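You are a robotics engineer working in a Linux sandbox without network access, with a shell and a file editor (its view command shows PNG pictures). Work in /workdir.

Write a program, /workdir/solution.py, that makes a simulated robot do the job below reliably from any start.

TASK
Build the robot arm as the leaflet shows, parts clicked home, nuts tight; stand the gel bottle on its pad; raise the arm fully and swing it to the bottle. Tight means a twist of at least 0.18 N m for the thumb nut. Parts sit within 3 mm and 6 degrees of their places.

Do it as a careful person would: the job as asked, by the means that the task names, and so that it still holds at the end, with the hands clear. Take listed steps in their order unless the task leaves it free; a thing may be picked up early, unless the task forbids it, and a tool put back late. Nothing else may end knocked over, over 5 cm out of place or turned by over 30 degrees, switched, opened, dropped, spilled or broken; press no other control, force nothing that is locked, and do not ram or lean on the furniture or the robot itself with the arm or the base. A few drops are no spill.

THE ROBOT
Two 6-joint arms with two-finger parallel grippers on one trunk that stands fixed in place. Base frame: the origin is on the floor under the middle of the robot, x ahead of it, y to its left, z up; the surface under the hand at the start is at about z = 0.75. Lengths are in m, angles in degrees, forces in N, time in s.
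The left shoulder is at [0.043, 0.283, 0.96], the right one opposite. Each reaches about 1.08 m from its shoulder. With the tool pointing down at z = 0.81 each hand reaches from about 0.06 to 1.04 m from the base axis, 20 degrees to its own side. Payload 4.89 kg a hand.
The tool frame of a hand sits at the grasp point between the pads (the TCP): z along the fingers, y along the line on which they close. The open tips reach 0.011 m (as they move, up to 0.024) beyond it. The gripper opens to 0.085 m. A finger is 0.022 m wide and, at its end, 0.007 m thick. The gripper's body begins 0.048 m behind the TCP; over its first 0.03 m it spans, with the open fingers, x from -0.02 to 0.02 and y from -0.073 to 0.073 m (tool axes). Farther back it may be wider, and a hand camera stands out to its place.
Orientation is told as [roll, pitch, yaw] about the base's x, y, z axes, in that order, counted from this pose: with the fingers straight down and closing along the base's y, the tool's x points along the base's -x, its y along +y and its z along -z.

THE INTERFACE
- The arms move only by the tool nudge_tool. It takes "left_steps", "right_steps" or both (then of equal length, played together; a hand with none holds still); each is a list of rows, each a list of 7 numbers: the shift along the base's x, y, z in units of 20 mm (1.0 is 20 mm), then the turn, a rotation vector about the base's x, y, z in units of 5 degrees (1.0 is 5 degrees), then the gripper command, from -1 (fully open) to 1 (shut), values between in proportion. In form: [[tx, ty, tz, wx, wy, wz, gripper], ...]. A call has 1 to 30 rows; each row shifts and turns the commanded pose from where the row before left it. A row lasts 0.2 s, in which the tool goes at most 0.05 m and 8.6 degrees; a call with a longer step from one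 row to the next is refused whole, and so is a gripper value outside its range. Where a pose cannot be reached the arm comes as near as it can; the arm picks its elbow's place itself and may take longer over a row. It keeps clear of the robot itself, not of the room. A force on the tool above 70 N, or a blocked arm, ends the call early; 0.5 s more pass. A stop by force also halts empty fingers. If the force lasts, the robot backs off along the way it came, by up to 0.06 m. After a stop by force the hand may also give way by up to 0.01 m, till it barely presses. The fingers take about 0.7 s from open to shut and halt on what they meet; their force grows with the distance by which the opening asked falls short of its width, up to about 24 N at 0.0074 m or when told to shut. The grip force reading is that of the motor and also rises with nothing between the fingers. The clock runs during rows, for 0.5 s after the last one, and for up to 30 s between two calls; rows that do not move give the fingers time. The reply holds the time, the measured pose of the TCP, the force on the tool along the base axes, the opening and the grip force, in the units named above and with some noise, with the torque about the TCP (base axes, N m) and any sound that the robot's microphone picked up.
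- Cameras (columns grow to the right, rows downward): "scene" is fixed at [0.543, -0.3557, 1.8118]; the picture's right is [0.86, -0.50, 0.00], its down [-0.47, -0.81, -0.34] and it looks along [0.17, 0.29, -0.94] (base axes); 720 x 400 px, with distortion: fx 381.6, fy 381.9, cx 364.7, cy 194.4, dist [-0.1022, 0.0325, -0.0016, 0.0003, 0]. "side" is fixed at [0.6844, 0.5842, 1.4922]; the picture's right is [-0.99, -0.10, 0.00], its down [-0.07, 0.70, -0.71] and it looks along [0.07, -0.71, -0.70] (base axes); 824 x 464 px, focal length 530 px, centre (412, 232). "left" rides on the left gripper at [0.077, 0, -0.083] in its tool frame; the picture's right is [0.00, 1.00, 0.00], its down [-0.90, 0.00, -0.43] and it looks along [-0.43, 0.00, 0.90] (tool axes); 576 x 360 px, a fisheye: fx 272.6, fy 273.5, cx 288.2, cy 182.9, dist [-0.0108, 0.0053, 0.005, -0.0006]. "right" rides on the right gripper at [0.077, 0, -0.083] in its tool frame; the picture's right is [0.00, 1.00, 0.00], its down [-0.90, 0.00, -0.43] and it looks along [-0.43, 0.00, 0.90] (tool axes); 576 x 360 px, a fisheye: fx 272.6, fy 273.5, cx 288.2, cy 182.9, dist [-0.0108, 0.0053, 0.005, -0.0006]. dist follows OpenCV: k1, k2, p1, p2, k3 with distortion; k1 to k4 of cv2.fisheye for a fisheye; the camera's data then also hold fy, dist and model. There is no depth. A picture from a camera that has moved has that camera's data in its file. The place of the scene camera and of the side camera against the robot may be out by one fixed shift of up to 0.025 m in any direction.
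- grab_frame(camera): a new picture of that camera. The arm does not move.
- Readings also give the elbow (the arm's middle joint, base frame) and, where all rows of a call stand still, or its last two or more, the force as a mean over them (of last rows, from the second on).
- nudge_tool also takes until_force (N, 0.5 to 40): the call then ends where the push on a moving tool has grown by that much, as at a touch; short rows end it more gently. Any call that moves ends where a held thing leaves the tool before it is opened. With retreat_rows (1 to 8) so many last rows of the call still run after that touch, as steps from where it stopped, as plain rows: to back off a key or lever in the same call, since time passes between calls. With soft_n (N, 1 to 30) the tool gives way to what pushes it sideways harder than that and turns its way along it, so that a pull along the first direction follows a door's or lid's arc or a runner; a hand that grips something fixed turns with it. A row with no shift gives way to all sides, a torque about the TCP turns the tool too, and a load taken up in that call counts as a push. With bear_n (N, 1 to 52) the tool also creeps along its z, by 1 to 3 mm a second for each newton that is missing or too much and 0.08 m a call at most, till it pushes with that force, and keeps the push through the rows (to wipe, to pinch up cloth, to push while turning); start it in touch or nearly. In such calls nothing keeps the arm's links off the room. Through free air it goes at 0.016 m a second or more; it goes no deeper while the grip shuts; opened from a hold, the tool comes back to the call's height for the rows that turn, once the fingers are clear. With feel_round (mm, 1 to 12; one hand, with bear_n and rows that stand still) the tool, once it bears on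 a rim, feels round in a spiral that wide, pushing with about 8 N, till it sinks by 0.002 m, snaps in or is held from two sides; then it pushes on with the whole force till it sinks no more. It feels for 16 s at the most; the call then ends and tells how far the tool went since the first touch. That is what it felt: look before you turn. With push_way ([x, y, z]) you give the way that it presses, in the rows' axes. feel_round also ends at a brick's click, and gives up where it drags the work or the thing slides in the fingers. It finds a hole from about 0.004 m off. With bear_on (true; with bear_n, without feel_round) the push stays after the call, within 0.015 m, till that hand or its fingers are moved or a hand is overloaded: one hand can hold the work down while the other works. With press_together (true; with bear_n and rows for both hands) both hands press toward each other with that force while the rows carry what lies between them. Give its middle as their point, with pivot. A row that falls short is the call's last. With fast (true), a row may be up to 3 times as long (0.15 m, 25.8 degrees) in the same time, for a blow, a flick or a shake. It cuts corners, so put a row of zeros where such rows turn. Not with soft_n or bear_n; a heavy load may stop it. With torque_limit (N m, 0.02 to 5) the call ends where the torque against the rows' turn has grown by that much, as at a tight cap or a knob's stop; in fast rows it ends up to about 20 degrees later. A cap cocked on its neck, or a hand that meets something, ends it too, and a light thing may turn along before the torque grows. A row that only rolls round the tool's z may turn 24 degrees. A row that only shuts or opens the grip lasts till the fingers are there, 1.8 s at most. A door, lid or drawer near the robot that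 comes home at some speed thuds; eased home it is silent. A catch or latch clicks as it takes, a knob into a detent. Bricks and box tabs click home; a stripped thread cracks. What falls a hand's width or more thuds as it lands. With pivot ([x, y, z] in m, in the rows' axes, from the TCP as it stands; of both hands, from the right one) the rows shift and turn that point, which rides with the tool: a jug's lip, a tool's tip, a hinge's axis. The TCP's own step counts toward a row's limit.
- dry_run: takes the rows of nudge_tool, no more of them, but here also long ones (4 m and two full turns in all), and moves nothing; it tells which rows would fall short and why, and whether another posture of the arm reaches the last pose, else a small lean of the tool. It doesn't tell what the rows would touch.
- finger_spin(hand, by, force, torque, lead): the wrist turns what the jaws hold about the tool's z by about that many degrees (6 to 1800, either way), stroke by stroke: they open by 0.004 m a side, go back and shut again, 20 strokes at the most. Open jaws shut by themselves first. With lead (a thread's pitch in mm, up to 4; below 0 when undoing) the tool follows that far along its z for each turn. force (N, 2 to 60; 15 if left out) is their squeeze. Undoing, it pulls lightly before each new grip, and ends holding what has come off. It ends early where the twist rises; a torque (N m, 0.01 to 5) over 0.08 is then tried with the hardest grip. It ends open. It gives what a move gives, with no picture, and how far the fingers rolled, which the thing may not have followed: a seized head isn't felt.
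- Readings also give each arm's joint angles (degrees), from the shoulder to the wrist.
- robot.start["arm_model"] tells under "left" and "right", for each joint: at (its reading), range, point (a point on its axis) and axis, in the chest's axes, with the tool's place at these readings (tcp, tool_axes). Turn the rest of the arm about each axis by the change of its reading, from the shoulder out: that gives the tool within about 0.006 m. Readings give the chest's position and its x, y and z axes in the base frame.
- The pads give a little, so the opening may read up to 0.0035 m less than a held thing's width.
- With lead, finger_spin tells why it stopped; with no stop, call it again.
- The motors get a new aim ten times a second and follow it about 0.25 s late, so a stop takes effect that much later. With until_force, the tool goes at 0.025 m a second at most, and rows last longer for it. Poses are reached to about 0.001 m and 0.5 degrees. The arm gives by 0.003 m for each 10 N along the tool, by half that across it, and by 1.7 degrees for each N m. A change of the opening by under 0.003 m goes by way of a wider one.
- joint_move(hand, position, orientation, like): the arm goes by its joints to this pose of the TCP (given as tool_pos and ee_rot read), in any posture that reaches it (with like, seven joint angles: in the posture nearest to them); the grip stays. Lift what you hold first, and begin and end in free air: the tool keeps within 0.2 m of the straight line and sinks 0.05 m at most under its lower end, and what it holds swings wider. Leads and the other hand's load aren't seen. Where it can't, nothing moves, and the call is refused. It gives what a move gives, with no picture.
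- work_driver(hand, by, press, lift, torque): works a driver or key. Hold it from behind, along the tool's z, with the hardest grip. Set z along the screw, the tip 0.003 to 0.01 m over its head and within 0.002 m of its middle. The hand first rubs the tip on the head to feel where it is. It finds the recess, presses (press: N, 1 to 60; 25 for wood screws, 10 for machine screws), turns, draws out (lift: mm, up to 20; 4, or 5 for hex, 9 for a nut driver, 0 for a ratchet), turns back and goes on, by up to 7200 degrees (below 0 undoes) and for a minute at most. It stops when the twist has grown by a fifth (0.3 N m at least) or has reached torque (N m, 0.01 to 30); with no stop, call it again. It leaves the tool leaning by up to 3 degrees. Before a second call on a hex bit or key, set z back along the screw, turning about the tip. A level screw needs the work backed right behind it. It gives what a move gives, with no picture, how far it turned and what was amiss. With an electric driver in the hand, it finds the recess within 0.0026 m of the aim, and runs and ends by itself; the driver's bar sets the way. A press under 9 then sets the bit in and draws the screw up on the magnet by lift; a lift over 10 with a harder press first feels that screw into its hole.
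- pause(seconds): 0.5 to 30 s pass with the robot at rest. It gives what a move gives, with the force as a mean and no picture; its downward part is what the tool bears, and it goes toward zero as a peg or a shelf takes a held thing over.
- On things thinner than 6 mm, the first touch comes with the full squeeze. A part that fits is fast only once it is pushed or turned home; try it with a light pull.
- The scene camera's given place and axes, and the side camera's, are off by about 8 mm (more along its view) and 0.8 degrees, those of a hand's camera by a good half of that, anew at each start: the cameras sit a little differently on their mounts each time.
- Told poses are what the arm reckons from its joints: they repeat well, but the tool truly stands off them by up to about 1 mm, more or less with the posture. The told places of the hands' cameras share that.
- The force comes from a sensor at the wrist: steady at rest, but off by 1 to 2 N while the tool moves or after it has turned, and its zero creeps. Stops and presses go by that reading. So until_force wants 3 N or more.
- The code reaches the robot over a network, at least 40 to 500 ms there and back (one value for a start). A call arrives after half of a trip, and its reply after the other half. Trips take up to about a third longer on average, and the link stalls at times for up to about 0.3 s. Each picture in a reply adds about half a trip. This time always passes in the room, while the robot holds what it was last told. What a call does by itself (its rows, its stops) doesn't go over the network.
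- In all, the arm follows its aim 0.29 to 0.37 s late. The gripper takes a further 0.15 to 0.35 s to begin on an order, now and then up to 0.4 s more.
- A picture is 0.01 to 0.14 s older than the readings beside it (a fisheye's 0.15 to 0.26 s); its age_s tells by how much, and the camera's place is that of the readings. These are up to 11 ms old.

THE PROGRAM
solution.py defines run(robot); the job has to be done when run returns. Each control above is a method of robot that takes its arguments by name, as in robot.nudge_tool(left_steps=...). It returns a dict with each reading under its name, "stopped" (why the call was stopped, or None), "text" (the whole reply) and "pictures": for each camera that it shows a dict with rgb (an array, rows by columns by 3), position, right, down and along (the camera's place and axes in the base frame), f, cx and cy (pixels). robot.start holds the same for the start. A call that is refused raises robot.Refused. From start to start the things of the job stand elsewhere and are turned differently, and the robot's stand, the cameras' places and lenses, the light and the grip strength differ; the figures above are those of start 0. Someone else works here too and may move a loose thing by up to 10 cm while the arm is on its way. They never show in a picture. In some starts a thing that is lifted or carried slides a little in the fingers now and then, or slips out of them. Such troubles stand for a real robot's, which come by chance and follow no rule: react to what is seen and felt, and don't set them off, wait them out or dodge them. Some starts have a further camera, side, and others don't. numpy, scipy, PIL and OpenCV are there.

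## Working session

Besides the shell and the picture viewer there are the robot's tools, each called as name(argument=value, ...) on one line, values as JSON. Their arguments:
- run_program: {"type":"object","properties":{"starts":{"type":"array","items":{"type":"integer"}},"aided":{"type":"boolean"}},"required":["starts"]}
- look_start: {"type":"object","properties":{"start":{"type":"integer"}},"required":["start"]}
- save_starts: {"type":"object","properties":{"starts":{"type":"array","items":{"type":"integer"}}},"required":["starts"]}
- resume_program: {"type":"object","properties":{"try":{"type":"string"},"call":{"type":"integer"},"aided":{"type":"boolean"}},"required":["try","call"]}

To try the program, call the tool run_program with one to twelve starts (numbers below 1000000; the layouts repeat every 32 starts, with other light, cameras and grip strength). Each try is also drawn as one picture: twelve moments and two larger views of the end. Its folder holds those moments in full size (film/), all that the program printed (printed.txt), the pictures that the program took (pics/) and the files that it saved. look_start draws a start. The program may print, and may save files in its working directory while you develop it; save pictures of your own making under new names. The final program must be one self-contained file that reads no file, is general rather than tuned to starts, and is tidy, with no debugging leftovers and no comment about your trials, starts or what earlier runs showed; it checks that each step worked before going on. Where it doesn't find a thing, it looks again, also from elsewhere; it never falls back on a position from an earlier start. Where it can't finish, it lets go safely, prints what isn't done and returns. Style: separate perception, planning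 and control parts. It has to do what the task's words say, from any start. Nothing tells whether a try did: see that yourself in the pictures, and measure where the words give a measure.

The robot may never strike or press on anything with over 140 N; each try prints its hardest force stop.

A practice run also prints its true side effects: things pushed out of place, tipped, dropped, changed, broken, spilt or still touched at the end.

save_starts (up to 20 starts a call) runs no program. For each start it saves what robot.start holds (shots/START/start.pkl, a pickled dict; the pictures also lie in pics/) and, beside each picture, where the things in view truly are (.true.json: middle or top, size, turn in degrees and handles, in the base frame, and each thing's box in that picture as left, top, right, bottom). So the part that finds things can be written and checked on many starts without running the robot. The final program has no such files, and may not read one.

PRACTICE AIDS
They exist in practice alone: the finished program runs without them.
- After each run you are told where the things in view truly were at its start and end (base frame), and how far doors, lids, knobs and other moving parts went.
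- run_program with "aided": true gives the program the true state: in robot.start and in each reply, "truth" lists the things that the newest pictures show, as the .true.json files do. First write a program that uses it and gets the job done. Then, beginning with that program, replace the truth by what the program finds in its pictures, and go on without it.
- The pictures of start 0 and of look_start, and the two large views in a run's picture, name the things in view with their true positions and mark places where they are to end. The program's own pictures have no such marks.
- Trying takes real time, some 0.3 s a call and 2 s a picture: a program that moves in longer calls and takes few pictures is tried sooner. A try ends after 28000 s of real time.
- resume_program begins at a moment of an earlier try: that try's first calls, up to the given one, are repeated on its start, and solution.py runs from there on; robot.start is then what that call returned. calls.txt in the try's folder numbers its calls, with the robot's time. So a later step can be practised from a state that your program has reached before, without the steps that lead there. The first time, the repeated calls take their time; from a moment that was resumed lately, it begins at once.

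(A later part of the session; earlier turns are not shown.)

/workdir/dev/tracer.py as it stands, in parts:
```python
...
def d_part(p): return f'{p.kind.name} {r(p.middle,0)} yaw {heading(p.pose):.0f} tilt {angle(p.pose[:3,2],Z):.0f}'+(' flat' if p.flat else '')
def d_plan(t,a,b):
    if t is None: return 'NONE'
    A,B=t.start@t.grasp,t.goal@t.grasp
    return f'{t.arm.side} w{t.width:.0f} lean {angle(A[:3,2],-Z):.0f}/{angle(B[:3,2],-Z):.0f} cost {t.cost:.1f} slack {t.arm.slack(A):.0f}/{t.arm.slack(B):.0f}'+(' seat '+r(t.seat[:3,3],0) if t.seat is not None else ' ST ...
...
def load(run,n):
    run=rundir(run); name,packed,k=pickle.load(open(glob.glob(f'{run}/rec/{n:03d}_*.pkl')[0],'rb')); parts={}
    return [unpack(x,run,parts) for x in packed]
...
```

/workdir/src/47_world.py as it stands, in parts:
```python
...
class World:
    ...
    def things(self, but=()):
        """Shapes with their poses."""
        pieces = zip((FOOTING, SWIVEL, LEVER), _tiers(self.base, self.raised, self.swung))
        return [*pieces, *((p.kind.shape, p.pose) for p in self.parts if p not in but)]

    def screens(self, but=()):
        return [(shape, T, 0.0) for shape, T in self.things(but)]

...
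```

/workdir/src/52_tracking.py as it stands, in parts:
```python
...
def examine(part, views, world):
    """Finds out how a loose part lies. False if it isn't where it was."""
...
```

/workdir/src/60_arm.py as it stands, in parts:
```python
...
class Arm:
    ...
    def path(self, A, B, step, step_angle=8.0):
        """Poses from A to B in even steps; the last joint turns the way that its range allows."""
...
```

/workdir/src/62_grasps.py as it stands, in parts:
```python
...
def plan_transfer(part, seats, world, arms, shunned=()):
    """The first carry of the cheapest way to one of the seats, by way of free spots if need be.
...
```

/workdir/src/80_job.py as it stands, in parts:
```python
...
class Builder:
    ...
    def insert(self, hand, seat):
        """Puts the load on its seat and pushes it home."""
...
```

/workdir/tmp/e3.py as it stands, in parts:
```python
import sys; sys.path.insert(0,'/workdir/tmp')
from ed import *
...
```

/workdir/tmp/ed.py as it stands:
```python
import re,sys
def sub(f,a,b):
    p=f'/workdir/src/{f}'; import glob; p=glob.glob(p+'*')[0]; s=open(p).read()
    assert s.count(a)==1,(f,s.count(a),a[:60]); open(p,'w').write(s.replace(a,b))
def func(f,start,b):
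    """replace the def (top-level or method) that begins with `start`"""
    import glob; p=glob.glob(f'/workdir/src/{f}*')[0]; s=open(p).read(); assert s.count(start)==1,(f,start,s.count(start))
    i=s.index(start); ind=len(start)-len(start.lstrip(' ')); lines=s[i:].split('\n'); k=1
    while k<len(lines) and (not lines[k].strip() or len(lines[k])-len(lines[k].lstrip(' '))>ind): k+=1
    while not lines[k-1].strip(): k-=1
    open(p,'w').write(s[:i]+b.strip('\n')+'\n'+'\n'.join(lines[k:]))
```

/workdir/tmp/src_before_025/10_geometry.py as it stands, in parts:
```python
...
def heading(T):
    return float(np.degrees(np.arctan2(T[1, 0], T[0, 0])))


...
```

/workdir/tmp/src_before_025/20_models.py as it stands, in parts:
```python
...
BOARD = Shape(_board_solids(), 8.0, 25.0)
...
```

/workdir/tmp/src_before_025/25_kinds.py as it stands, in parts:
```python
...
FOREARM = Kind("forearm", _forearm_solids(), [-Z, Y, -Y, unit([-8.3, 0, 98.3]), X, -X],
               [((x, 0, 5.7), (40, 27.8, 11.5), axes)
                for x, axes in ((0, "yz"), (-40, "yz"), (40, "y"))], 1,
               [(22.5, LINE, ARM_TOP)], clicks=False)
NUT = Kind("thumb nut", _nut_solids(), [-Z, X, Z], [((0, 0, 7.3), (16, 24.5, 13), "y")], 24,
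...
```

```bash
cd /workdir && cat dev/tracer.py tmp/exall.py tmp/brief.py tmp/show.py; tail -60 runs/027_start35/log.txt | cut -c1-220
```

```text
"""dev wrapper: runs src with logging to log.txt and pickles of perception calls"""
import sys; sys.path.insert(0,'/workdir/dev')
import lib, copy, traceback, os
from lib import *
LOG=None; T0=time.time(); STATE=dict(calls=0,truth={},n=0,pic=0)
def log(*a):
    print(f'{STATE["calls"]:3d}',*a,file=LOG,flush=True)
def r(v,k=1): return '['+' '.join(f'{x+0:g}' for x in np.round(np.asarray(v,float),k))+']'
def pack(x):
    if isinstance(x,View): return ('view',dict(pic=x.pic,mount=x.camera.mount,cast=x.camera.cast,tool=x.tool,gap=x.gap,num=x.num))
    if isinstance(x,Part): return ('part',dict(kind=LEAFLET.index(x.kind),pose=x.pose.copy(),flat=x.flat,seat=x.seat,id=id(x)))
    if isinstance(x,Kind): return ('kind',LEAFLET.index(x))
    if isinstance(x,World): return ('world',dict(base=x.base,board=x.board,raised=x.raised,swung=x.swung,parts=[pack(p) for p in x.parts],clutter=None if x.clutter is None else (x.clutter-750).astype(np.uint8)))
    if isinstance(x,list): return ('list',[pack(v) for v in x])
    if isinstance(x,Arm): return ('arm',dict(x.__dict__))
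    return ('raw',x)
def record(name,describe):
    f=getattr(lib,name)
    def g(*a,**k):
        STATE['n']+=1; n=STATE['n']; packed=[pack(x) for x in a]
        pickle.dump((name,packed,k),open(f'rec/{n:03d}_{name}.pkl','wb'))
        before=[copy.copy(x) if isinstance(x,(Part,World)) else x for x in a]
        t=time.process_time(); out=f(*a,**k)
        log(f'#{n} {name}',describe(out,a,before),f'{time.process_time()-t:.0f}s' if time.process_time()-t>2 else '')
        return out
    setattr(lib,name,g)
def d_part(p): return f'{p.kind.name} {r(p.middle,0)} yaw {heading(p.pose):.0f} tilt {angle(p.pose[:3,2],Z):.0f}'+(' flat' if p.flat else '')
def d_plan(t,a,b):
    if t is None: return 'NONE'
    A,B=t.start@t.grasp,t.goal@t.grasp
    return f'{t.arm.side} w{t.width:.0f} lean {angle(A[:3,2],-Z):.0f}/{angle(B[:3,2],-Z):.0f} cost {t.cost:.1f} slack {t.arm.slack(A):.0f}/{t.arm.slack(B):.0f}'+(' seat '+r(t.seat[:3,3],0) if t.seat is not None else ' STOP '+r(t.goal[:3,3],0))
def d_base(o,a,b):
    return f'{o} {r(untwist(inv(b[0].base)@a[0].base)[[0,1,2,5]])} joints {a[0].raised:.1f} {a[0].swung:.1f}'
class Proxy:
    def __init__(self,robot): self.r=robot; self.start=robot.start; self.Refused=robot.Refused
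    def __getattr__(self,name):
        def f(**k):
            try: o=getattr(self.r,name)(**k)
            except self.r.Refused as e: log('REFUSED',name,e); raise
            STATE['calls']+=1
            extra=[l for l in o['text'].split('\n') if 'out of reach' in l or 'heard' in l or 'rolled' in l]
            if (o['stopped'] and 'force on the tool changed' not in o['stopped']) or extra: log('   !',(o['stopped'] or '')[:90],' | '.join(extra)[:170])
            if 'clock' in o: STATE['reply']=o
            return o
        return f
def install():
    vi=View.__init__
    def init(self,picture,camera,gap):
        vi(self,picture,camera,gap); STATE['pic']+=1; self.num=STATE['calls']; self.gap=gap
        self.pic={k:v for k,v in picture.items() if k!='rgb'}; self.pic['rgb']=f'rec/p{self.num}.png'; save(self.pic['rgb'],self.rgb)
    View.__init__=init
    record('examine',lambda o,a,b:f'{o} {d_part(a[0])} moved {np.linalg.norm(a[0].middle-b[0].middle):.1f} merit {a[0].merit:.2f}')
    record('correction',lambda o,a,b:'NONE' if o is None else r(np.r_[apply(o,a[0].middle)-a[0].middle,rotvec(o)])+f' merit {STATE.get("merit",0):.2f}')
    record('fit_held',lambda o,a,b:'NONE' if o is None else r(np.r_[(apply(o,a[0].kind.shape.middle)-a[0].middle)@a[1].tool[:3,:3],rotvec(o@inv(a[0].pose))@a[1].tool[:3,:3]])+f' merit {STATE.get("merit",0):.2f}')
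    record('vanished',lambda o,a,b:str([p.kind.name for p in o]))
    mo=lib.merit_of
    def merit_of(*a):
        STATE['merit']=mo(*a); return STATE['merit']
    lib.merit_of=merit_of
    record('track_base',d_base); record('read_joints',d_base)
    Rig.follow_base.__defaults__=(lib.track_base,)
    record('sight_seat',lambda o,a,b:r(untwist(inv(a[3].place(a[1]))@o)))
    record('misfit',lambda o,a,b:f'{o:.1f}')
    record('plan_transfer',d_plan)
    record('find_parts',lambda o,a,b:f'missing {[k.name for k in o]} '+'; '.join(f'{d_part(p)} {p.merit:.2f}' for p in a[2].parts[-(len(a[0])-len(o)):] if len(a[0])>len(o) and len(a[0])<13))
    cal=lib.calibrate
    def calibrate(c,v,b):
        o=cal(c,v,b); log('calibrate',r(untwist(c.mount),2),r(untwist(o.pose)),f'{o.support:.2f}'); return o
    lib.calibrate=calibrate
    def method(cls,name,before=None,after=None):
        f=getattr(cls,name)
        def g(self,*a,**k):
            if before: before(self,*a,**k)
            o=f(self,*a,**k)
            if after: after(o,self,*a,**k)
            return o
        setattr(cls,name,g)
    def rel(h,T): return r(np.r_[(h.pose-T)[:3,3],rotvec(h.pose@inv(T))])
    def feel(o,h,*g,**k): log('   feel',o,rel(h,g[-1]),'F',r(h.force))
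    def press(o,h,f,w,**k): log('   press',f,k or '',rel(h,STATE['tool']),'F',r(h.force))
    method(Hand,'feel',after=feel); method(Hand,'press',after=press)
    method(Hand,'spin',after=lambda o,h,*a,**k:log('   spin',o,r((h.pose-STATE['tool'])[:3,3]),'F',r(h.force),f'roll {h.arm.roll(h.pose):.0f}'))
    method(Hand,'carry',after=lambda o,h,*g:log(f'   carried gap {h.gap:.1f}'))
    method(Hand,'grip',after=lambda o,h,g:g==0 and log(f'   grip {h.gap:.1f}'))
    method(Builder,'push_home',before=lambda b,h,k,T:(STATE.update(tool=T),log('   above',rel(h,T))))
    method(Builder,'fit',before=lambda b,k:(log(f'=== {k.name} t={time.time()-T0:.0f} clock={STATE["reply"]["clock"]:.0f}'),snapshot(b)))
    method(Builder,'pose_arm',before=lambda b,*a:(log('=== pose_arm',a),snapshot(b)))
    def pr(*a):
        log('SAY',*a); print(STATE['calls'],*a)
        if isinstance(a[-1],Exception) and not isinstance(a[-1],Setback): log(traceback.format_exc())
    lib.print=pr
def snapshot(b):
    pickle.dump(dict(world=pack(b.world),cams=[(h.camera.mount,h.camera.cast) for h in b.rig.hands],openings=[h.opening for h in b.rig.hands]),open(f'rec/state{STATE["calls"]}.pkl','wb'))
def unpack(x,run,parts):
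    t,v=x
    if t=='view':
        pic=dict(v['pic']); pic['rgb']=cv2.imread(f'{run}/{pic["rgb"]}')[...,::-1].copy()
        w=View(pic,Camera(v['mount'],v['cast']),v['gap']); w.num=v['num']; return w
    if t=='part': return parts.setdefault(v['id'],Part(LEAFLET[v['kind']],v['pose'],v['flat'],0,v['seat']))
    if t=='kind': return LEAFLET[v]
    if t=='world':
        w=World(v['base'],v['board']); w.raised,w.swung=v['raised'],v['swung']; w.parts=[unpack(p,run,parts) for p in v['parts']]
        w.clutter=None if v['clutter'] is None else v['clutter'].astype(np.float32)+750; return w
    if t=='list': return [unpack(p,run,parts) for p in v]
    if t=='arm': a=Arm.__new__(Arm); a.__dict__.update(v); return a
    return v
def rundir(run): return glob.glob(f'/workdir/runs/{run}*')[0]
def load(run,n):
    run=rundir(run); name,packed,k=pickle.load(open(glob.glob(f'{run}/rec/{n:03d}_*.pkl')[0],'rb')); parts={}
    return [unpack(x,run,parts) for x in packed]
def inject(drops=(),base_at=None,seed=0):
    '''deliberate faults: drop these kinds once in transit; shift the belief of the base before this kind goes in'''
    rng=np.random.default_rng(seed); todo=[getattr(lib,k) for k in drops]; bo=Builder.bring_over; fo=Hand.follow; flag={}; base=[getattr(lib,k) for k in base_at or ()]
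    def bring_over(b,hand,goal):
        k=hand.load.kind
        if k in todo and k is BOTTLE:
            todo.remove(k); hand.move(hand.arm.drawn_in(lifted(hand.pose,45)@turn(Y,35)),step=8); log('INJECT topple at',r(hand.load.middle,0))
            hand.opening=70; fo(hand,[],4); hand.opening=0; fo(hand,[],8)
        if k in todo: todo.remove(k); flag['drop']=1
        return bo(b,hand,goal)
    def follow(h,poses,rest=0,**o):
        if flag.pop('drop',0):
            k=min(len(poses)-1,8) if rng.random()<0.5 else int(rng.integers(1,max(len(poses),2))); fo(h,poses[:k]); log('INJECT drop at',r(h.load.middle,0))
            h.opening=min(85,h.gap+25); fo(h,[],4); h.opening=0; fo(h,[],8)
            log('INJECT failed to drop'); poses=poses[k:]
        return fo(h,poses,rest,**o)
    fit=Builder.fit
    def fit2(b,k):
        if k in base:
            base.remove(k); w=b.world; log('INJECT base'); w.move(shift(*rng.uniform(-45,45,2),0)@w.base@turn(Z,rng.uniform(-20,20)),w.raised,w.swung)
        return fit(b,k)
    Builder.bring_over,Hand.follow,Builder.fit=bring_over,follow,fit2
def main(robot,resume=None,faults={}):
    global LOG
    os.makedirs('rec',exist_ok=True); LOG=open('log.txt','w'); install(); STATE['reply']=robot.start
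    log('cwd',os.getcwd(),robot.start['right_tool_pos'] if 'right_tool_pos' in robot.start else '')
    for n,k in faults.items():
        if os.getcwd().endswith(f'start{n}') or n=='all': inject(**k)
    if resume:
        run,call=resume; st=pickle.load(open(f'{rundir(run)}/rec/state{call}.pkl','rb')); STATE['calls']=call
        init=Builder.__init__
        def later(b,robot):
            init(b,robot); b.rig.world=unpack(st['world'],None,{})
            for h,c,o in zip(b.rig.hands,st['cams'],st['openings']): h.camera.mount,h.camera.cast=c; h.opening=o
        Builder.__init__=later
    try: lib.run(Proxy(robot))
    except Exception: log(traceback.format_exc()); raise
    log(f'END t={time.time()-T0:.0f} cpu={time.process_time():.0f} mem={__import__("resource").getrusage(0).ru_maxrss//1024}')
import sys; sys.path.insert(0,'/workdir/dev')
from tracer import *
import re
out={}
for d in sorted(sum((glob.glob(f'/workdir/runs/{a}*') for a in sys.argv[2:]),[])):
    run=d.split('/')[-1]
    for f in sorted(glob.glob(d+'/rec/*_examine.pkl')):
        n=int(f.split('/')[-1][:3])
        if run=='022_start8' and n>130 or run=='022_start27' and n>40: continue
        part,views,world=load(run,n)[:3]; old=part.pose
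        if os.path.exists(f'{d}/rec/{n+1:03d}_plan_transfer.pkl'): o=load(run,n+1)[0]
        else: o=copy.copy(part)
        t=time.time(); ok=examine(part,views,world); k=part.kind
        c=k.shape.corners
        diff=min(np.abs(apply(k.unrolled(o.pose)@S,c)-apply(part.pose,c)).max() for S in k.symmetries)
        out[run,n]=(ok,part.pose,part.flat,part.merit,LEAFLET.index(k))
        if diff>(2.2 if k is not NUT else 3) or not ok or o.flat!=part.flat or part.merit<0.7: print(run,n,ok,f'{d_part(o)} -> {d_part(part)} diff {diff:.1f} merit {part.merit:.2f} {time.time()-t:.1f}s',flush=True)
pickle.dump(out,open(f'tmp/exall{sys.argv[1]}.pkl','wb'))
import sys,glob,re
# compact digest of logs: one line per fit attempt
for d in sorted(sum((glob.glob(f'/workdir/runs/{a}*') for a in sys.argv[1:]),[])):
    print('##',d.split('/')[-1]); line=''; plan=''
    for l in open(d+'/log.txt'):
        m=re.match(r'\s*(\d+) +(.*)',l)
        if not m: print(l.rstrip()[:160]); continue
        c,t=m.groups(); w=t.split(); nums=lambda s:[float(x) for x in re.search(r'\[(.*?)\]',s).group(1).split()]
        if t.startswith('==='):
            if line: print(line)
            line=f'{c} '+re.sub(r' t=.*','',t[4:]).split()[-1][:5]; plan=''
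        elif 'plan_transfer' in t:
            if plan=='go':
                q=re.search(r'(l|r)\w+ (w\d+) lean (\S+) cost (\S+)',t); line+=' NOPLAN' if not q else f' {q[1]}{q[2]} {q[3]} c{float(q[4]):.0f}'+(' STOP' if 'STOP' in t else '')
        elif 'examine' in t:
            q=re.search(r'tilt (\d+)( flat)? moved (\S+) merit (\S+)',t); line+=f' {w[0]} t{q[1]}{"f" if q[2] else ""} m{q[4][1:]}'+(f' moved{q[3]}' if float(q[3])>2 else ''); plan='go'
        elif 'correction' in t:
            if 'NONE' in t or max(map(abs,nums(t)))>1.5 or float(w[w.index('merit')+1])<0.45: line+=f' {w[0]}corr '+' '.join(w[2:])
        elif 'fit_held' in t:
            if 'NONE' in t or max(map(abs,nums(t)))>1.6 or float(w[w.index('merit')+1])<0.45: line+=f' {w[0]}held '+' '.join(w[2:])
        elif 'track_base' in t:
            if 'False' in t or max(map(abs,nums(t)))>1.5: line+=f' {w[0]}base '+' '.join(w[2:])
        elif 'read_joints' in t: line+=f' {w[0]}joints {w[2]} {w[-2]} {w[-1]}'
        elif 'vanished' in t: line+='' if '[]' in t else f' {w[0]}GONE '+t[t.index('['):]
        elif 'INJECT' in t: line+=' <<'+t[7:]+'>>'
        elif 'misfit' in t: line+=f' mis{w[2]}'
        elif w[0]=='press': line+=f' p{w[1]}{"FR" if "feel" in t else ""}:{nums(t)[2]:.0f}'
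        elif w[0]=='feel' and w[1]=='True': line+=f' touch{nums(t)[2]:.0f}'
        elif w[0]=='spin': line+=' spin'+w[1][0]
        elif w[0]=='!':
            for k,v in(('snap','SNAP'),('thud','THUD'),('click','CLICK'),('out of reach','REACH'),('crack','CRACK'),('blocked','BLOCKED'),('70','F70')):
                if k in t and (k!='70' or 'above' in t): line+=' '+v
        elif w[0] in('SAY','REFUSED','END','Traceback'): line+=f' <{c} {t[4:] if w[0]=="SAY" else t}'[:90]+'>'
        elif 'find_parts' in t: line+=f' {w[0]}find '+t[t.index('missing')+8:][:80]
    print(line)
import sys; sys.path.insert(0,'/workdir/dev')
from tracer import *
ims=[]; run=None
for a in sys.argv[1:]:
    if ':' in a: run,a=a.split(':')
    n=int(a); name=glob.glob(f'{rundir(run)}/rec/{n:03d}_*')[0].split('/')[-1][4:-4]
    args=load(run,n)
    if name in('track_base','read_joints'):
        w,views=args[:2]; getattr(lib,name)(*args)
        ims+=[draw(v,w.things(),None,None,720,f'#{n}') for v in views]; continue
    part,views=args[:2]
    if not isinstance(views,list): views=[views]
    T=part.pose
    if name=='fit_held': T=fit_held(*args); T=part.pose if T is None else T
    if name=='examine': T=Search(part.kind,[Evidence(v) for v in views],args[2],[part]).fit(T,part.flat,6).pose if not examine(*args) else part.pose
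    ims+=[draw(v,[(part.kind.shape,T)],apply(T,part.kind.shape.middle),part.kind.shape.radius*1.2+6,360,f'{run}#{n} {name}') for v in views]
tile(ims,4 if ims[0].shape[1]<400 else 2)
297 #141 vanished [] 
297 #142 plan_transfer NONE 
297 SAY Setback: there is no way to take the forearm
298 === forearm t=826 clock=818
298 === pose_arm (0, 0)
302 #144 track_base True [0.1 -0.1 0 0] joints 0.2 0.1 
302 #145 track_base True [0 0 0 0] joints 0.2 0.1 
302 #143 read_joints True [0.1 -0.1 0 0] joints 0.2 0.1 
302 #146 vanished [] 
302 #147 plan_transfer NONE 
306 #148 examine True forearm [602 -238 761] yaw 86 tilt 0 flat moved 0.2 merit 0.86 
306 #149 vanished [] 
306 #150 plan_transfer NONE 
306 SAY Setback: there is no way to take the forearm
307 === forearm t=855 clock=844
307 === pose_arm (0, 0)
311 #152 track_base True [-0.1 0 0.1 0] joints 0.1 0.1 
311 #153 track_base True [0 0 0 0] joints 0.1 0.1 
311 #151 read_joints True [-0.1 -0.1 0.2 0] joints 0.1 0.1 
311 #154 vanished [] 
311 #155 plan_transfer NONE 
315 #156 examine True forearm [602 -237 760] yaw 86 tilt 0 flat moved 0.2 merit 0.86 
315 #157 vanished [] 
315 #158 plan_transfer NONE 
315 SAY Setback: there is no way to take the forearm
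316 === forearm t=885 clock=870
316 === pose_arm (0, 0)
320 #160 track_base True [0.1 0.1 0 0] joints 0.1 0.1 
320 #161 track_base True [0 0 0 0] joints 0.1 0.1 
320 #159 read_joints True [0.1 0.1 0 0] joints 0.1 0.1 
320 #162 vanished [] 
320 #163 plan_transfer NONE 
324 #164 examine True forearm [602 -238 761] yaw 86 tilt 0 flat moved 0.2 merit 0.88 
324 #165 vanished [] 
324 #166 plan_transfer NONE 
324 SAY Setback: there is no way to take the forearm
325 === forearm t=912 clock=897
325 === pose_arm (0, 0)
329 #168 track_base True [0.1 0.1 -0.1 0] joints 0.1 0.1 
329 #169 track_base True [0 0 0 0] joints 0.1 0.0 
329 #167 read_joints True [0.1 0.1 -0.1 0] joints 0.1 0.0 
329 #170 vanished [] 
329 #171 plan_transfer NONE 
333 #172 examine True forearm [602 -238 760] yaw 86 tilt 0 flat moved 0.2 merit 0.85 
333 #173 vanished [] 
333 #174 plan_transfer NONE 
333 SAY Setback: there is no way to take the forearm
334 === forearm t=935 clock=923
334 === pose_arm (0, 0)
338 #176 track_base True [-0.1 -0.1 0.1 0] joints 0.2 0.2 
338 #177 track_base True [0 0 0 0] joints 0.2 0.1 
338 #175 read_joints True [-0.2 -0.1 0.2 0] joints 0.2 0.1 
338 #178 vanished [] 
338 #179 plan_transfer NONE 
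342 #180 examine True forearm [602 -238 761] yaw 86 tilt 0 flat moved 0.3 merit 0.86 2s
342 #181 vanished [] 
342 #182 plan_transfer NONE 
342 SAY Setback: there is no way to take the forearm
344 SAY Not done: fit the forearm; fit a thumb nut; fit the gripper block; fit the wrist motor; fit a jaw; fit the gel bottle; raise and swing the arm
344 END t=964 cpu=141 mem=485
```

```bash
cd /workdir && cp -r src tmp/src_before_028 && cat > tmp/e28.py <<'EOF'
import sys; sys.path.insert(0,'/workdir/tmp')
from ed import *
sub('25','''               [((x, 0, 5.7), (40, 27.8, 11.5), axes)
                for x, axes in ((0, "yz"), (-40, "yz"), (40, "y"))], 1,''','''               [((x, 0, 5.7), (40, 27.8, 11.5), axes)
                for x, axes in ((0, "yz"), (-40, "yz"), (40, "y"))]
               + [((46.5, 0, 15.4), (61, 6, 7.8), "x")], 1,''')
sub('47','''        return [(shape, T, 0.0) for shape, T in self.things(but)]''','''        return [(BOARD, self.board, -1.5), *((shape, T, 0.0) for shape, T in self.things(but))]''')
EOF
python tmp/e28.py && cat src/20_models.py | sed -n 1,169p; grep -n "#11[0-9]\|#8[0-9]" runs/027_start35/log.txt | cut -c1-200
```

```text
# --------------------------------------------------------------------------------------
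# What is known beforehand: the kit's shapes, the leaflet's places and the gripper.
# A part's frame lies under its middle and is parallel to the base's once it is fitted.
# --------------------------------------------------------------------------------------

TABLE = 750.0
BOARD_TOP = 10.0
PLATE_TOP = 12.0
TURNTABLE_TOP = 22.0
ARM_TOP = 68.0
FOREARM_TOP = ARM_TOP + 12
BLOCK_TOP = FOREARM_TOP + 13
PIVOT = np.array([-100.0, 37.0, 60.0])
PAD = np.array([128.3, -64.5, PLATE_TOP])
STUDS, STUD_TOP = (-44.0, 8.0), 91.5
THREAD_PITCH = 0.7
RAISED, SWUNG = 25.0, 24.0

# A paint is a list of shades: weight, then mean and spread of the logarithmic colour
# (brightness, red over green, green over blue).
PAINTS = dict(
    cream=[(0.75, (5.0, 0.045, 0.075), (0.3, 0.04, 0.045)),
           (0.25, (4.55, 0.06, 0.1), (0.25, 0.03, 0.04))],
    plate=[(1, (4.19, -0.06, -0.1), (0.2, 0.035, 0.035))],
    mat=[(1, (4.55, -0.05, -0.085), (0.2, 0.035, 0.035))],
    wood=[(1, (4.6, 0.28, 0.42), (0.3, 0.06, 0.14))],
    teal=[(0.7, (4.1, -0.48, -0.1), (0.38, 0.17, 0.05)),
          (0.3, (3.2, -0.7, -0.12), (0.55, 0.22, 0.055))],
    letters=[(1, (5.0, -0.01, 0.04), (0.28, 0.08, 0.06))],
    orange=[(0.55, (4.27, 0.6, 0.38), (0.3, 0.1, 0.14)),
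            (0.45, (3.95, 0.73, 0.55), (0.33, 0.07, 0.14))],
    red=[(0.6, (4.25, 0.85, -0.02), (0.3, 0.28, 0.12)),
         (0.4, (4.0, 1.22, 0.05), (0.32, 0.18, 0.06))],
    blue=[(0.65, (4.5, -0.38, -0.39), (0.27, 0.14, 0.07)),
          (0.35, (4.1, -0.55, -0.45), (0.33, 0.1, 0.05))],
    brass=[(0.7, (4.25, 0.26, 0.92), (0.45, 0.08, 0.2)),
           (0.15, (3.4, 0.2, 0.95), (0.25, 0.06, 0.15)),
           (0.15, (3.3, 0.55, 1.7), (0.25, 0.06, 0.35))],
    black=[(0.8, (3.7, 0.01, -0.04), (0.35, 0.06, 0.06)),
           (0.2, (3.05, 0.02, -0.04), (0.3, 0.08, 0.09))],
    steel=[(0.85, (4.35, 0.03, 0.0), (0.4, 0.07, 0.07)),
           (0.15, (3.95, 0.2, 0.13), (0.25, 0.15, 0.14))],
    navy=[(0.7, (4.1, 0.09, -0.38), (0.33, 0.08, 0.14)),
          (0.3, (3.7, 0.0, -0.65), (0.45, 0.14, 0.2))],
    gel=[(1, (4.68, 0.0, 0.11), (0.25, 0.08, 0.11))])
GROUND_PAINTS = {"plate", "mat", "wood"}

ALONG_X = turn(Y, 90)
ALONG_Y = turn(X, 90)


def _plate_solids():
    solids = [box(338.5, 188.5, (0, PLATE_TOP), "plate", sharp=0.15),
              rod(PAD[:2], 56.7, (PLATE_TOP, PLATE_TOP + 0.1), "orange"),
              rod(PAD[:2], 48.5, (PLATE_TOP, PLATE_TOP + 0.2), "cream"),
              Solid([(34, -8.4), (37.1, -24.6), (50.3, -14.1)], 12, 12.1, "cream"),
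              box((71.2, 84.8), (18.5, 55.5), (PLATE_TOP, 67.5), "teal"),
              box((71.2, 84.8), (18.5, 21.2), (67.5, 72), "teal", sharp=0.5),
              box((71.2, 84.8), (52.8, 55.5), (67.5, 72), "teal", sharp=0.5)]
    for cell in (-117, -43):
        for x in (cell - 22, cell + 22):
            xs = (x - 2.8, x + 2.8)
            solids += [box(xs, (-74.6, -55.4), (PLATE_TOP, 15.5), None, sharp=0.5),
                       box(xs, (-77.2, -74.6), (PLATE_TOP, 25), None, sharp=0.5),
                       box(xs, (-55.4, -52.8), (PLATE_TOP, 25), None, sharp=0.5)]
        for x, paint in ((cell - 34.5, None), (cell + 34.7, "red")):
            solids.append(box((x - 1.1, x + 1.1), (-70.8, -59.2), (PLATE_TOP, 27), paint))
    return solids


def _turntable_solids():
    cheek = [(-26, 21), (26, 21), (18, 64), (14, 72), (8, 76), (-8, 76), (-14, 72), (-18, 64)]
    across = shift(*PIVOT[:2], 0) @ ALONG_Y
    solids = [rod(PIVOT[:2], 111.5, (PLATE_TOP, 21.2), "teal")]
    for s in (-1, 1):
        solids += [Solid(cheek, *sorted((s * 16.8, s * 22.4)), "teal", across, sharp=0.4),
                   rod((0, PIVOT[2]), 15.7, (s * 22.4, s * 24.6), None, frame=across),
                   rod((PIVOT[0] + 9 * s, 77.5), 5.2, (21.2, 29), "cream")]
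    return solids


def _upper_arm_solids():
    y = PIVOT[1]
    solids = [box((-155.3, 21.5), (y - 15.8, y + 15.8), (53, ARM_TOP - 0.4), "cream")]
    solids += [rod((x, y), 5, (ARM_TOP - 0.4, 75.5), "cream", sharp=0.3) for x in (-148.5, -134.5)]
    solids += [rod((x, y), 5.5, (ARM_TOP - 0.4, STUD_TOP), None) for x in STUDS]
    solids += [box((-73.9, 16.5), (57.8, 62.2), (s * 15.7, s * 15.9), "orange",
                   frame=shift(0, y, 0) @ ALONG_Y) for s in (-1, 1)]
    return solids


def _board_solids():
    solids = [box(560, 300, (0, BOARD_TOP), "mat")]
    solids += [box((x - 5, x + 5), (-125, -85), (BOARD_TOP, 17), "wood") for x in (112, 232)]
    solids += [box((x - 4, x + 4), (y - 2, y + 2), (BOARD_TOP, 15), "wood")
               for x in (-247, -203, -157, -113) for y in (-114.5, -95.5)]
    return solids


PLATE, TURNTABLE, UPPER_ARM = _plate_solids(), _turntable_solids(), _upper_arm_solids()
BASE = Shape(PLATE + TURNTABLE + UPPER_ARM, 3.0, 12.0)
BOARD = Shape(_board_solids(), 8.0, 25.0)


def swing_pose(swung):
    return turn(Z, -swung, PIVOT)


def arm_pose(raised, swung):
    return swing_pose(swung) @ turn(Y, -raised, PIVOT)


def tip_reach(gap):
    """How far the fingertips stand out beyond the TCP at this opening."""
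    return np.sqrt(57.5 ** 2 - (gap / 2 - 5.5) ** 2) - 33


@functools.lru_cache(None)
def gripper_shape(gap):
    """The hand in its tool frame. The first two solids are the pads."""
    half, tip = gap / 2 + 0.35, tip_reach(gap) - 0.2
    sideways = pose(np.array([Y, Z, X]).T)

    def bar(start, end, width, depth):
        run = unit(np.subtract(end, start)) * width / 2
        side = np.array([-run[1], run[0]])
        ends = [start - side - run / 2, end - side + run / 2, end + run,
                end + side + run / 2, start + side - run / 2]
        return Solid(ends, -depth / 2, depth / 2, None, sideways, sharp=0)

    crank = np.radians(39 - 46 * gap / 85)
    knee = np.array([30.6 + 31.7 * np.cos(crank), -83.5 + 31.7 * np.sin(crank)])
    joint, knuckle = np.array([half + 7, tip - 44]), np.array([half + 25.5, tip - 50])
    pad = [(-11, 37.5), (-11, 3), (-8, 0), (8, 0), (11, 3), (11, 37.5)]
    finger = [Solid(pad, half, half + 6.6, None, shift(0, 0, tip) @ turn(X, -90)),
              box(14, (half + 6.6, half + 13), (tip - 38, tip - 6.5), None, sharp=0),
              bar(np.array([13.2, -77.5]), joint, 13, 35), bar(joint, knuckle, 13, 22),
              bar(knee, knuckle, 13, 28), bar(np.array([30.6, -83.5]), knee, 14, 14)]
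    solids = [s.moved(turn(Z, a)) for s in finger for a in (0, 180)]
    palm = [(-40, -85), (40, -85), (40, -75), (21, -44), (-21, -44), (-40, -75)]
    solids += [Solid(palm, -16, 16, None, sideways, sharp=0),
               rod((0, 0), 78, (-150, -80), None, sharp=0)]
    return Shape(solids)


HAND_CAMERA = pose(np.array([Y, [-0.902, 0, -0.4317], [-0.4317, 0, 0.902]]).T, (77, 0, -83))


@functools.lru_cache(None)
def hand_points(gap):
    """Points on the hand: close-set ones on the fingers' ends, and wide-set ones on the rest."""
    solids = gripper_shape(gap).solids
    ends = [s.edges(5.0)[:, :3] for s in solids[:4]] + [s.corners for s in solids[:4]]
    housings = [box(30, 30, (-28, 1), None, frame=HAND_CAMERA),
                box((-60, -35), 50, (-125, -80), None), rod((0, 0), 82, (-200, -150), None)]
    rest = [s.corners for s in solids[4:-1] + housings[:2]]
    rest += [Shape(solids[4:] + housings, patch_spacing=18).patches[:, :3]]
    return _thinned(np.vstack(ends), 3.0), _thinned(np.vstack(rest), 9.0)


def _thinned(points, spacing):
    """The points, without those that lie close to one that stands out farther."""
    kept = np.empty((0, 3))
    for point in points[np.argsort(-np.linalg.norm(points - points.mean(0), axis=1))]:
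        if np.all(np.linalg.norm(kept - point, axis=1) > spacing):
            kept = np.vstack([kept, point])
    return kept
145:216 #80 plan_transfer NONE 
146:220 #81 examine True forearm [606 -237 760] yaw 89 tilt 0 flat moved 0.3 merit 0.76 2s
147:220 #82 vanished [] 
148:220 #83 plan_transfer NONE 
152:225 #85 track_base True [0 0 0 0] joints 0.2 0.1 
153:225 #86 track_base True [0 0 0 0] joints 0.2 0.1 
154:225 #84 read_joints True [0 0 0 0] joints 0.2 0.1 
155:225 #87 vanished [] 
156:225 #88 plan_transfer NONE 
157:229 #89 examine True forearm [607 -237 760] yaw 89 tilt 0 flat moved 0.3 merit 0.80 3s
186:252 #110 track_base True [0 0 0 0] joints 0.1 0.1 
188:252 #111 vanished [] 
189:252 #112 plan_transfer NONE 
190:256 #113 examine True forearm [603 -237 761] yaw 90 tilt 15 moved 3.4 merit 0.75 2s
191:256 #114 vanished [] 
192:256 #115 plan_transfer right w28 lean 15/0 cost 3.4 slack 417/89 seat [22 37 68] 
193:258 #116 correction [0.6 0 0.4 0.1 0.2 0.7] merit 0.55 
198:271 #117 track_base True [-0.2 0.6 0.3 0] joints -0.1 0.1 
199:271 #118 find_parts missing [] forearm [603 -237 760] yaw 86 tilt 0 flat 0.96 4s
204:275 #119 read_joints True [0.1 -0.3 -0.3 0] joints 0.1 0.1 
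```

```bash
cd /workdir && cat src/30_camera.py src/35_colour.py; cat dev/lib.py
```

```text
# --------------------------------------------------------------------------------------
# Perception: pictures
# --------------------------------------------------------------------------------------

@dataclass
class Camera:
    """How a camera differs from its description: its seat on the mount and its colour cast."""
    mount: np.ndarray = field(default_factory=lambda: np.eye(4))
    cast: np.ndarray = field(default_factory=lambda: np.zeros(3))


class View:
    """One picture of a hand's camera, whose frame has x right, y down and z along."""

    def __init__(self, picture, camera, gap):
        u, _, vt = np.linalg.svd(np.array([picture[k] for k in ("right", "down", "along")]).T)
        self.told = pose(u @ vt, np.asarray(picture["position"]) * 1000)
        self.tool = self.told @ inv(HAND_CAMERA)
        self.camera, self.gripper = camera, gripper_shape(round(gap, 1))
        self.focal = np.array([picture["f"], picture["fy"]])
        self.centre = np.array([picture["cx"], picture["cy"]])
        self.dist = [float(k) for k in picture["dist"]]
        self.rgb = np.asarray(picture["rgb"])
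        self.tone = cv2.GaussianBlur(np.sqrt(self.rgb.astype(np.float32) + 8) * 16, (0, 0), 0.6)
        self.remount()

    def remount(self):
        self.pose = self.told @ self.camera.mount

    @property
    def eye(self):
        return self.pose[:3, 3]

    def grain(self):
        """The picture's edges, softened, as the cosine and sine of twice their direction."""
        u, v = (cv2.Sobel(self.tone, cv2.CV_32F, i, 1 - i, scale=1 / 8) for i in (1, 0))
        energy = (u * u + v * v).mean(2)
        field = np.dstack([(v * v - u * u).mean(2), -2 * (u * v).mean(2)])
        around = cv2.GaussianBlur(energy, (0, 0), 1.5)
        return cv2.GaussianBlur(field / (around + 12)[..., None], (0, 0), 0.8)

    def project(self, points):
        local = (points - self.eye.astype(points.dtype)) @ self.pose[:3, :3].astype(points.dtype)
        x, y, z = local[..., 0], local[..., 1], local[..., 2]
        r = np.sqrt(x * x + y * y) + 1e-9
        t = np.minimum(np.arctan2(r, z), 1.5)
        s, k = t * t, self.dist
        gain = t * (1 + s * (k[0] + s * (k[1] + s * (k[2] + s * k[3])))) / r
        (fx, fy), (cx, cy) = self.focal.tolist(), self.centre.tolist()
        return np.stack([x * gain * fx + cx, y * gain * fy + cy], -1)

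    def within(self, pixels, margin=3):
        height, width = self.rgb.shape[:2]
        u, v = pixels[..., 0], pixels[..., 1]
        radius = np.hypot(u - self.centre[0], v - self.centre[1])
        return (v > margin) & (v < height - 1 - margin) & (radius < width / 2 - margin)

    def sees(self, points, screens=()):
        """Which points are in the picture and behind neither the gripper nor the screens."""
        seen = self.within(self.project(points))
        for shape, T, grown in [(self.gripper, self.tool, 0.5), *screens]:
            back = inv(T)
            ahead, eye = apply(back, points[seen]), apply(back, self.eye)
            rays = unit(ahead - eye)
            near = np.linalg.norm(np.cross(shape.middle - eye, rays), axis=1) < shape.radius + 2
            if near.any():
                seen[np.flatnonzero(seen)[near]] = ~shape.hides(ahead[near], eye, grown)
        return seen

    def silhouette(self, solids, T, border=1):
        mask = np.zeros(self.rgb.shape[:2], np.uint8)
        for solid in solids:
            pixels = self.project(apply(T, solid.corners))
            cv2.fillConvexPoly(mask, cv2.convexHull(np.round(pixels).astype(np.int32)), 1)
        return cv2.dilate(mask, np.ones((2 * border + 1,) * 2, np.uint8)) > 0


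def sample(image, pixels):
    """The image's values at a two-dimensional array of pixel places."""
    pixels = np.asarray(pixels, np.float32)
    return cv2.remap(image, pixels[..., 0], pixels[..., 1], cv2.INTER_LINEAR,
                     borderMode=cv2.BORDER_CONSTANT)


# --------------------------------------------------------------------------------------
# Perception: finding shapes by their paints
# --------------------------------------------------------------------------------------

def log_colour(rgb):
    logs = np.log(cv2.GaussianBlur(rgb.astype(np.float32), (0, 0), 0.7) + 6)
    return logs @ np.array([[1 / 3, 1, 0], [1 / 3, -1, 1], [1 / 3, 0, -1]], np.float32)


def balance(camera, views):
    """Takes the camera's colour cast from the greys of the board and the base plate."""
    grid = np.mgrid[600:960:6, -460:220:6].reshape(2, -1).T
    points = np.c_[grid, np.full(len(grid), TABLE + PLATE_TOP)]
    colours = np.vstack([sample(log_colour(v.rgb), v.project(points)[None])[0][v.sees(points)]
                         for v in views])
    grey = seen = (np.array(PAINTS["mat"][0][1]) + PAINTS["plate"][0][1]) / 2
    for width in (0.12, 0.1, 0.08, 0.06, 0.05, 0.04, 0.04):
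        weights = np.exp(-0.5 * np.sum((colours - seen)[:, 1:] ** 2, 1) / width ** 2)
        seen = weights @ colours / weights.sum()
    camera.cast = seen - grey


class Evidence:
    """How much each pixel of a view speaks for each paint; naught where it is accounted for.

    A colour is weighed against how common it is in the picture, away from the part sought.
    """

    def __init__(self, view, known=(), sought=None):
        self.view = view
        self.colour = log_colour(view.rgb) - view.camera.cast.astype(np.float32)
        grid = np.indices(view.rgb.shape[:2]).transpose(1, 2, 0)[..., ::-1]
        self.open = view.within(grid) & ~view.silhouette(view.gripper.solids, view.tool, 3)
        widths, counts = np.array([0.12, 0.04, 0.04]), (32, 72, 64)
        bins = np.clip((self.colour - (2, -1.3, -0.9)) / widths, 0, np.subtract(counts, 1))
        bins = np.ravel_multi_index(tuple(bins.astype(int).transpose(2, 0, 1)), counts)
        around = self.open
        if sought:
            around = around & ~view.silhouette(sought.kind.solids, sought.pose, 14)
        share = np.bincount(bins[around], minlength=np.prod(counts)) / (around.sum() + 1)
        density = ndimage.gaussian_filter(share.reshape(counts), 0.8) / widths.prod()
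        self._usual = np.log(density.astype(np.float32).ravel() + 0.05)[bins]
        self._odds = {}
        for shape, T in known:
            self.account_for(shape, T)

    def odds(self, paint):
        if paint not in self._odds:
            density = 1e-6
            for weight, mean, spread in PAINTS[paint]:
                spread = np.float32(spread)
                distance = np.square(self.colour - np.float32(mean)) @ spread ** -2
                density = density + np.exp(-0.5 * distance) * (weight / spread.prod() / 15.7)
            usual = 0.5 if paint in GROUND_PAINTS else self._usual
            self._odds[paint] = np.clip(np.log(density) - usual, -2, 2.5)
        return self._odds[paint]

    def account_for(self, shape, T):
        """Takes out the pixels that show this thing, unless it serves as the ground."""
        for paint in {s.paint for s in shape.solids} - GROUND_PAINTS:
            mask = self.view.silhouette([s for s in shape.solids if s.paint == paint], T, 2)
            if paint and mask.any():
                matching = (self.odds(paint) > -1).astype(np.uint8)
                mask &= cv2.dilate(matching, np.ones((5, 5), np.uint8)) > 0
            self.open &= ~mask

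    def map(self, paint):
        return self.odds(paint) * self.open


class Matcher:
    """Scores poses of a shape by how well its paints and its contour agree with the pictures."""

    def __init__(self, shape, evidences):
        self.shape, self.evidences = shape, evidences
        paints = np.array([str(s.paint) for s in shape.solids])[shape.patches[:, 7].astype(int)]
        self.groups = [(shape.patches[paints == paint].astype(np.float32),
                        [e.map(paint) for e in evidences])
                       for paint in sorted(set(paints) - {"None"})]

    def _sights(self, poses, view):
        eyes = np.einsum("nji,nj->ni", poses[:, :3, :3], view.eye - poses[:, :3, 3])
        return unit(eyes - self.shape.middle).astype(np.float32)

    def paint_scores(self, poses):
        """The log odds of each pose, summed over the area that faces the cameras."""
        poses = np.asarray(poses, np.float32)
        total = np.zeros(len(poses))
        for patches, maps in self.groups:
            points = patches[:, :3] @ poses[:, :3, :3].transpose(0, 2, 1) + poses[:, None, :3, 3]
            for evidence, odds in zip(self.evidences, maps):
                facing = np.maximum(self._sights(poses, evidence.view) @ patches[:, 3:6].T, 0)
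                total += (sample(odds, evidence.view.project(points)) * facing) @ patches[:, 6]
        return total

    def scores(self, poses):
        poses = np.asarray(poses, np.float32)
        total = self.paint_scores(poses)
        back, at = poses[:, :3, :3].transpose(0, 2, 1), poses[:, None, :3, 3]
        for view in (e.view for e in self.evidences):
            rows = self.shape.contours[np.argmax(self._sights(poses, view) @ SIGHTS.T, 1)]
            pixels = view.project(rows[..., :3] @ back + at)
            u, v = (view.project((rows[..., :3] + rows[..., 3:6]) @ back + at) - pixels).T
            cosine, sine = sample(view.grain, pixels).T
            along = (cosine * (u * u - v * v) + sine * 2 * u * v) / (u * u + v * v + 1e-6)
            total += 20 * (along - 0.2).sum(0) * rows[:, 0, 6]
        return total

    def agreement(self, T):
        """The mean log odds over what is in view, and the share of the shape that this is."""
        seen = whole = 1e-6
        for patches, _ in self.groups:
            for evidence in self.evidences:
                sight = self._sights(T[None], evidence.view)[0]
                area = np.maximum(patches[:, 3:6] @ sight, 0) * patches[:, 6]
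                pixels = evidence.view.project(apply(T, patches[None, :, :3]))
                seen += area @ sample(evidence.open.astype(np.float32), pixels)[0]
                whole += area.sum()
        return self.paint_scores([T])[0] / max(seen, 0.2 * whole), seen / whole

    def placings(self, T, place, corners, spacing):
        """T at all headings, shifted so that each point amid the corners comes to the place."""
        low, high = apply(T, corners).min(0), apply(T, corners).max(0)
        xs, ys = (low[i] + _spread(high[i] - low[i], spacing) for i in (0, 1))
        anchored = np.array([shift(-x, -y, 0) @ T for x in xs for y in ys])
        turns = np.outer(np.arange(0, 360, min(15, 50 * spacing / self.shape.radius)), np.eye(6)[5])
        return (shift(*place[:2], 0) @ twists(turns)[:, None] @ anchored).reshape(-1, 4, 4)

    def evolve(self, poses, score, step, rounds, level=False, keep=12, brood=8):
        """The best poses that come of these by random steps, which move them by about step."""
        random = np.random.default_rng(0)
        half = (self.shape.high - self.shape.low) / 2
        spread = step * np.r_[1, 1, 1, np.degrees(1 / np.sqrt(half @ half - half ** 2))]
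        spread *= [1, 1, 0, 0, 0, 1] if level else 1
        centre = shift(self.shape.middle)
        poses = np.asarray(poses)
        scores = score(poses)
        for shrink in np.geomspace(1, 0.2, rounds):
            best = np.argsort(-scores)[:keep]
            size = (len(best) * brood, 6)
            steps = random.normal(size=size) * (random.random(size) < 0.6) * spread * shrink
            young = np.repeat(poses[best], brood, 0) @ centre @ twists(steps) @ inv(centre)
            poses, scores = np.vstack([poses[best], young]), np.r_[scores[best], score(young)]
        return poses[np.argmax(scores)]


def blobs(paint, evidences, region, heights, size, count):
    """The places in the region (x and y bounds) where the views agree most on this paint."""
    cell = 4.0
    xs, ys = (np.arange(*bounds, cell, dtype=np.float32) for bounds in region)
    maps = [np.dstack([e.map(paint), e.open]).astype(np.float32) for e in evidences]
    layers = []
    for z in heights:
        points = np.dstack([*np.meshgrid(xs, ys), np.full((len(ys), len(xs)), z, np.float32)])
        odds, seen = sum(sample(m, e.view.project(points))
                         for m, e in zip(maps, evidences)).transpose(2, 0, 1)
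        spot, around = (cv2.GaussianBlur(odds / (seen + 0.5), (0, 0), width / cell)
                        for width in (size, 3 * size))
        layers.append(np.where(spot > -0.3, spot - 0.7 * around, 0))
    score, level = np.max(layers, 0), np.argmax(layers, 0)
    peaks = (score == ndimage.maximum_filter(score, int(6 * size / cell) | 1)) & (score > 0.1)
    peaks = sorted(np.argwhere(peaks).tolist(), key=lambda p: -score[p[0], p[1]])[:count]
    return [np.array([xs[j], ys[i], heights[level[i, j]]], float) for i, j in peaks]


def best_for(evidences, point, count):
    """The evidences whose views show the point unhidden, the nearest first."""
    point = np.asarray(point, float)
    showing = [e for e in evidences if e.view.sees(point[None])[0]]
    return sorted(showing, key=lambda e: np.linalg.norm(e.view.eye - point))[:count]
import glob,json,pickle,sys,time
for _f in sorted(glob.glob('/workdir/src/*.py')):
    exec(compile(open(_f).read(),_f,'exec'),globals())
def loadpic(path):
    path=path.replace('.png','')
    d=json.load(open(path+'.json')); d['rgb']=cv2.imread(path+'.png')[...,::-1].copy(); return d
def runpics(run,cam):
    return {int(f.split('/')[-1].split('_')[0]):loadpic(f) for f in sorted(glob.glob(f'/workdir/runs/{run}_*/pics/*_{cam}.png')) if '/000_' not in f}
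def save(p,rgb): cv2.imwrite(p,np.ascontiguousarray(rgb[...,::-1]))
def tile(ims,cols,out='/workdir/tmp/a.png'):
    h=max(i.shape[0] for i in ims); w=max(i.shape[1] for i in ims)
    ims=[cv2.copyMakeBorder(i,0,h-i.shape[0]+2,0,w-i.shape[1]+2,0) for i in ims]
    while len(ims)%cols: ims.append(np.zeros_like(ims[0]))
    save(out,np.vstack([np.hstack(ims[i:i+cols]) for i in range(0,len(ims),cols)]))
def draw(view,items,centre=None,half=None,n=400,label='',gamma=0.75):
    """items: [(shape,T)], crop round centre (world) with half size in mm"""
    if centre is None: c=np.array(view.rgb.shape[1::-1])/2; hp=c.copy(); s=n/(2*hp[0])
    else:
        centre=np.array(centre,float); c=view.project(centre); hp=np.ones(2)*half*view.focal[0]/np.linalg.norm(centre-view.eye); s=n/(2*hp[0])
    o=c-hp
    im=cv2.warpAffine(view.rgb,np.array([[s,0,-o[0]*s],[0,s,-o[1]*s]]),(int(2*hp[0]*s),int(2*hp[1]*s)),flags=cv2.INTER_CUBIC)
    im=((im/255.)**gamma*255).astype(np.uint8)
    for k,(sh,T) in enumerate(items):
        ol=Outline(sh,T,view,2,[(a,b,-0.15) for j,(a,b) in enumerate(items) if j!=k])
        if not len(ol.points): continue
        g,w=ol.match(T,1.2)
        for p,q in zip((ol.pixels-o)*s,w/(ol.trust+1e-9)):
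            cv2.circle(im,(int(p[0]*8),int(p[1]*8)),7,(0,255,0) if q>0.4 else (255,0,255),-1,cv2.LINE_AA,3)
    cv2.putText(im,str(label),(3,12),0,0.45,(255,255,0))
    return im
def measure(build,P,free,T,views,tfree=(5,5,5,3,3,3),cal=True,percam=0.3,slacks=(3,2,1.5,1,.8,.7,.6,.6),screens=(),show=True):
    """joint fit of shape parameters, pose, mount and small per-view offsets"""
    P=dict(P); n=len(views); k=len(free); dv=np.zeros((n,6)); T0=T.copy(); P0=dict(P)
    mount=inv(views[0].told)@views[0].pose
    for slack in slacks:
        sh=build(P); E=sh.edges; D=[]
        for f in free:
            Q=dict(P); Q[f]+=1e-4; e=build(Q).edges
            D.append((e[:,:3]-E[:,:3])/1e-4 if e.shape==E.shape else np.zeros((len(E),3)))
        N=np.zeros((k+12+6*n,)*2); g=np.zeros(len(N)); tot=[]
        for i,v in enumerate(views):
            o=Outline(sh,T,v,2*slack+1,screens)
            if not len(o.points): continue
            gap,w=o.match(T,slack); w=w/slack**2; tot.append((gap,w))
            Jp=np.array([o.offset(T,o.points+0.01*d[o.index])/0.01 for d in D]).reshape(k,len(gap)).T
            Jc=-o.rates(T,v.pose); J=np.hstack([Jp,o.rates(T,T),Jc,Jc]); idx=np.r_[0:k+12,k+12+6*i:k+18+6*i]
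            N[np.ix_(idx,idx)]+=J.T@(J*w[:,None]); g[idx]+=J.T@(w*gap)
        sd=np.r_[[2]*k,tfree,([5]*3+[1]*3) if cal else [1e-4]*6,np.tile([percam]*3+[percam/4]*3,n)]
        cur=np.r_[[P[f]-P0[f] for f in free],untwist(inv(T0)@T),np.zeros(6),dv.ravel()]
        N+=np.diag(1/sd**2); d=np.linalg.solve(N,g-cur/sd**2)
        for f,x in zip(free,d): P[f]+=x
        T=T@twist(d[k:k+6]); mount=mount@twist(d[k+6:k+12]); dv+=d[k+12:].reshape(n,6)
        for v,x in zip(views,dv): v.pose=v.told@mount@twist(x)
    gap=np.concatenate([t[0] for t in tot]); w=np.concatenate([t[1] for t in tot])
    if show:
        s=np.sqrt(np.diag(np.linalg.inv(N)))
        print('rms',round(float(np.sqrt((w*gap**2).sum()/w.sum())),2),'pose',np.round(untwist(T),2),'mount',np.round(untwist(mount),2),'dv',np.round(dv.std(0),2))
        print(', '.join(f'{f}={P[f]:.2f}'+('?' if s[j]>0.3 else '') for j,f in enumerate(free)))
    return P,T
np.set_printoptions(suppress=True,linewidth=200,precision=3)
```

```bash
cd /workdir && cat > tmp/t28.py <<'EOF'
import sys; sys.path.insert(0,'/workdir/dev')
from tracer import *
for n in (81,89,113,148):
    part,views,world=load('027_start35',n)[:3]
    t=time.time(); ok=examine(part,views,world); print(n,ok,d_part(part),part.merit,time.time()-t)
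for n in (80,83,150):
    a=load('027_start35',n); t=time.time()
    p=plan_transfer(*a); print(n,d_plan(p,a,a),time.time()-t)
    if p: print(np.round(p.grasp,2), heading(p.goal))
g=grasps_of(FOREARM); print(len(g.poses),(g.widths>60).sum())
EOF
OMP_NUM_THREADS=1 python tmp/t28.py; OMP_NUM_THREADS=1 python tmp/show.py 027_start35:113 148
```

```text
81 True forearm [606 -237 760] yaw 89 tilt 0 flat 0.8348320316562063 3.552750825881958
89 True forearm [607 -237 760] yaw 89 tilt 0 flat 0.8788998604227363 3.900068998336792
113 True forearm [607 -237 760] yaw 89 tilt 0 flat 0.8449816597520433 3.1757009029388428
148 True forearm [602 -238 761] yaw 86 tilt 0 flat 0.8774203864197571 3.240192174911499
80 right w61 lean 0/0 cost 11.3 slack 332/148 STOP [876 -436 750] 2.8951025009155273
[[ 0.    1.   -0.   46.5 ]
 [ 1.    0.   -0.    0.  ]
 [-0.    0.   -1.   32.75]
 [ 0.    0.    0.    1.  ]] 150.0
83 right w61 lean 0/0 cost 11.3 slack 333/148 STOP [876 -436 750] 1.6245670318603516
[[ 0.    1.   -0.   46.5 ]
 [ 1.    0.   -0.    0.  ]
 [-0.    0.   -1.   32.75]
 [ 0.    0.    0.    1.  ]] 150.0
150 right w61 lean 0/0 cost 11.3 slack 335/148 STOP [876 -436 750] 1.6202914714813232
[[ 0.    1.   -0.   46.5 ]
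 [ 1.    0.   -0.    0.  ]
 [-0.    0.   -1.   32.75]
 [ 0.    0.    0.    1.  ]] 150.0
1263 34
```

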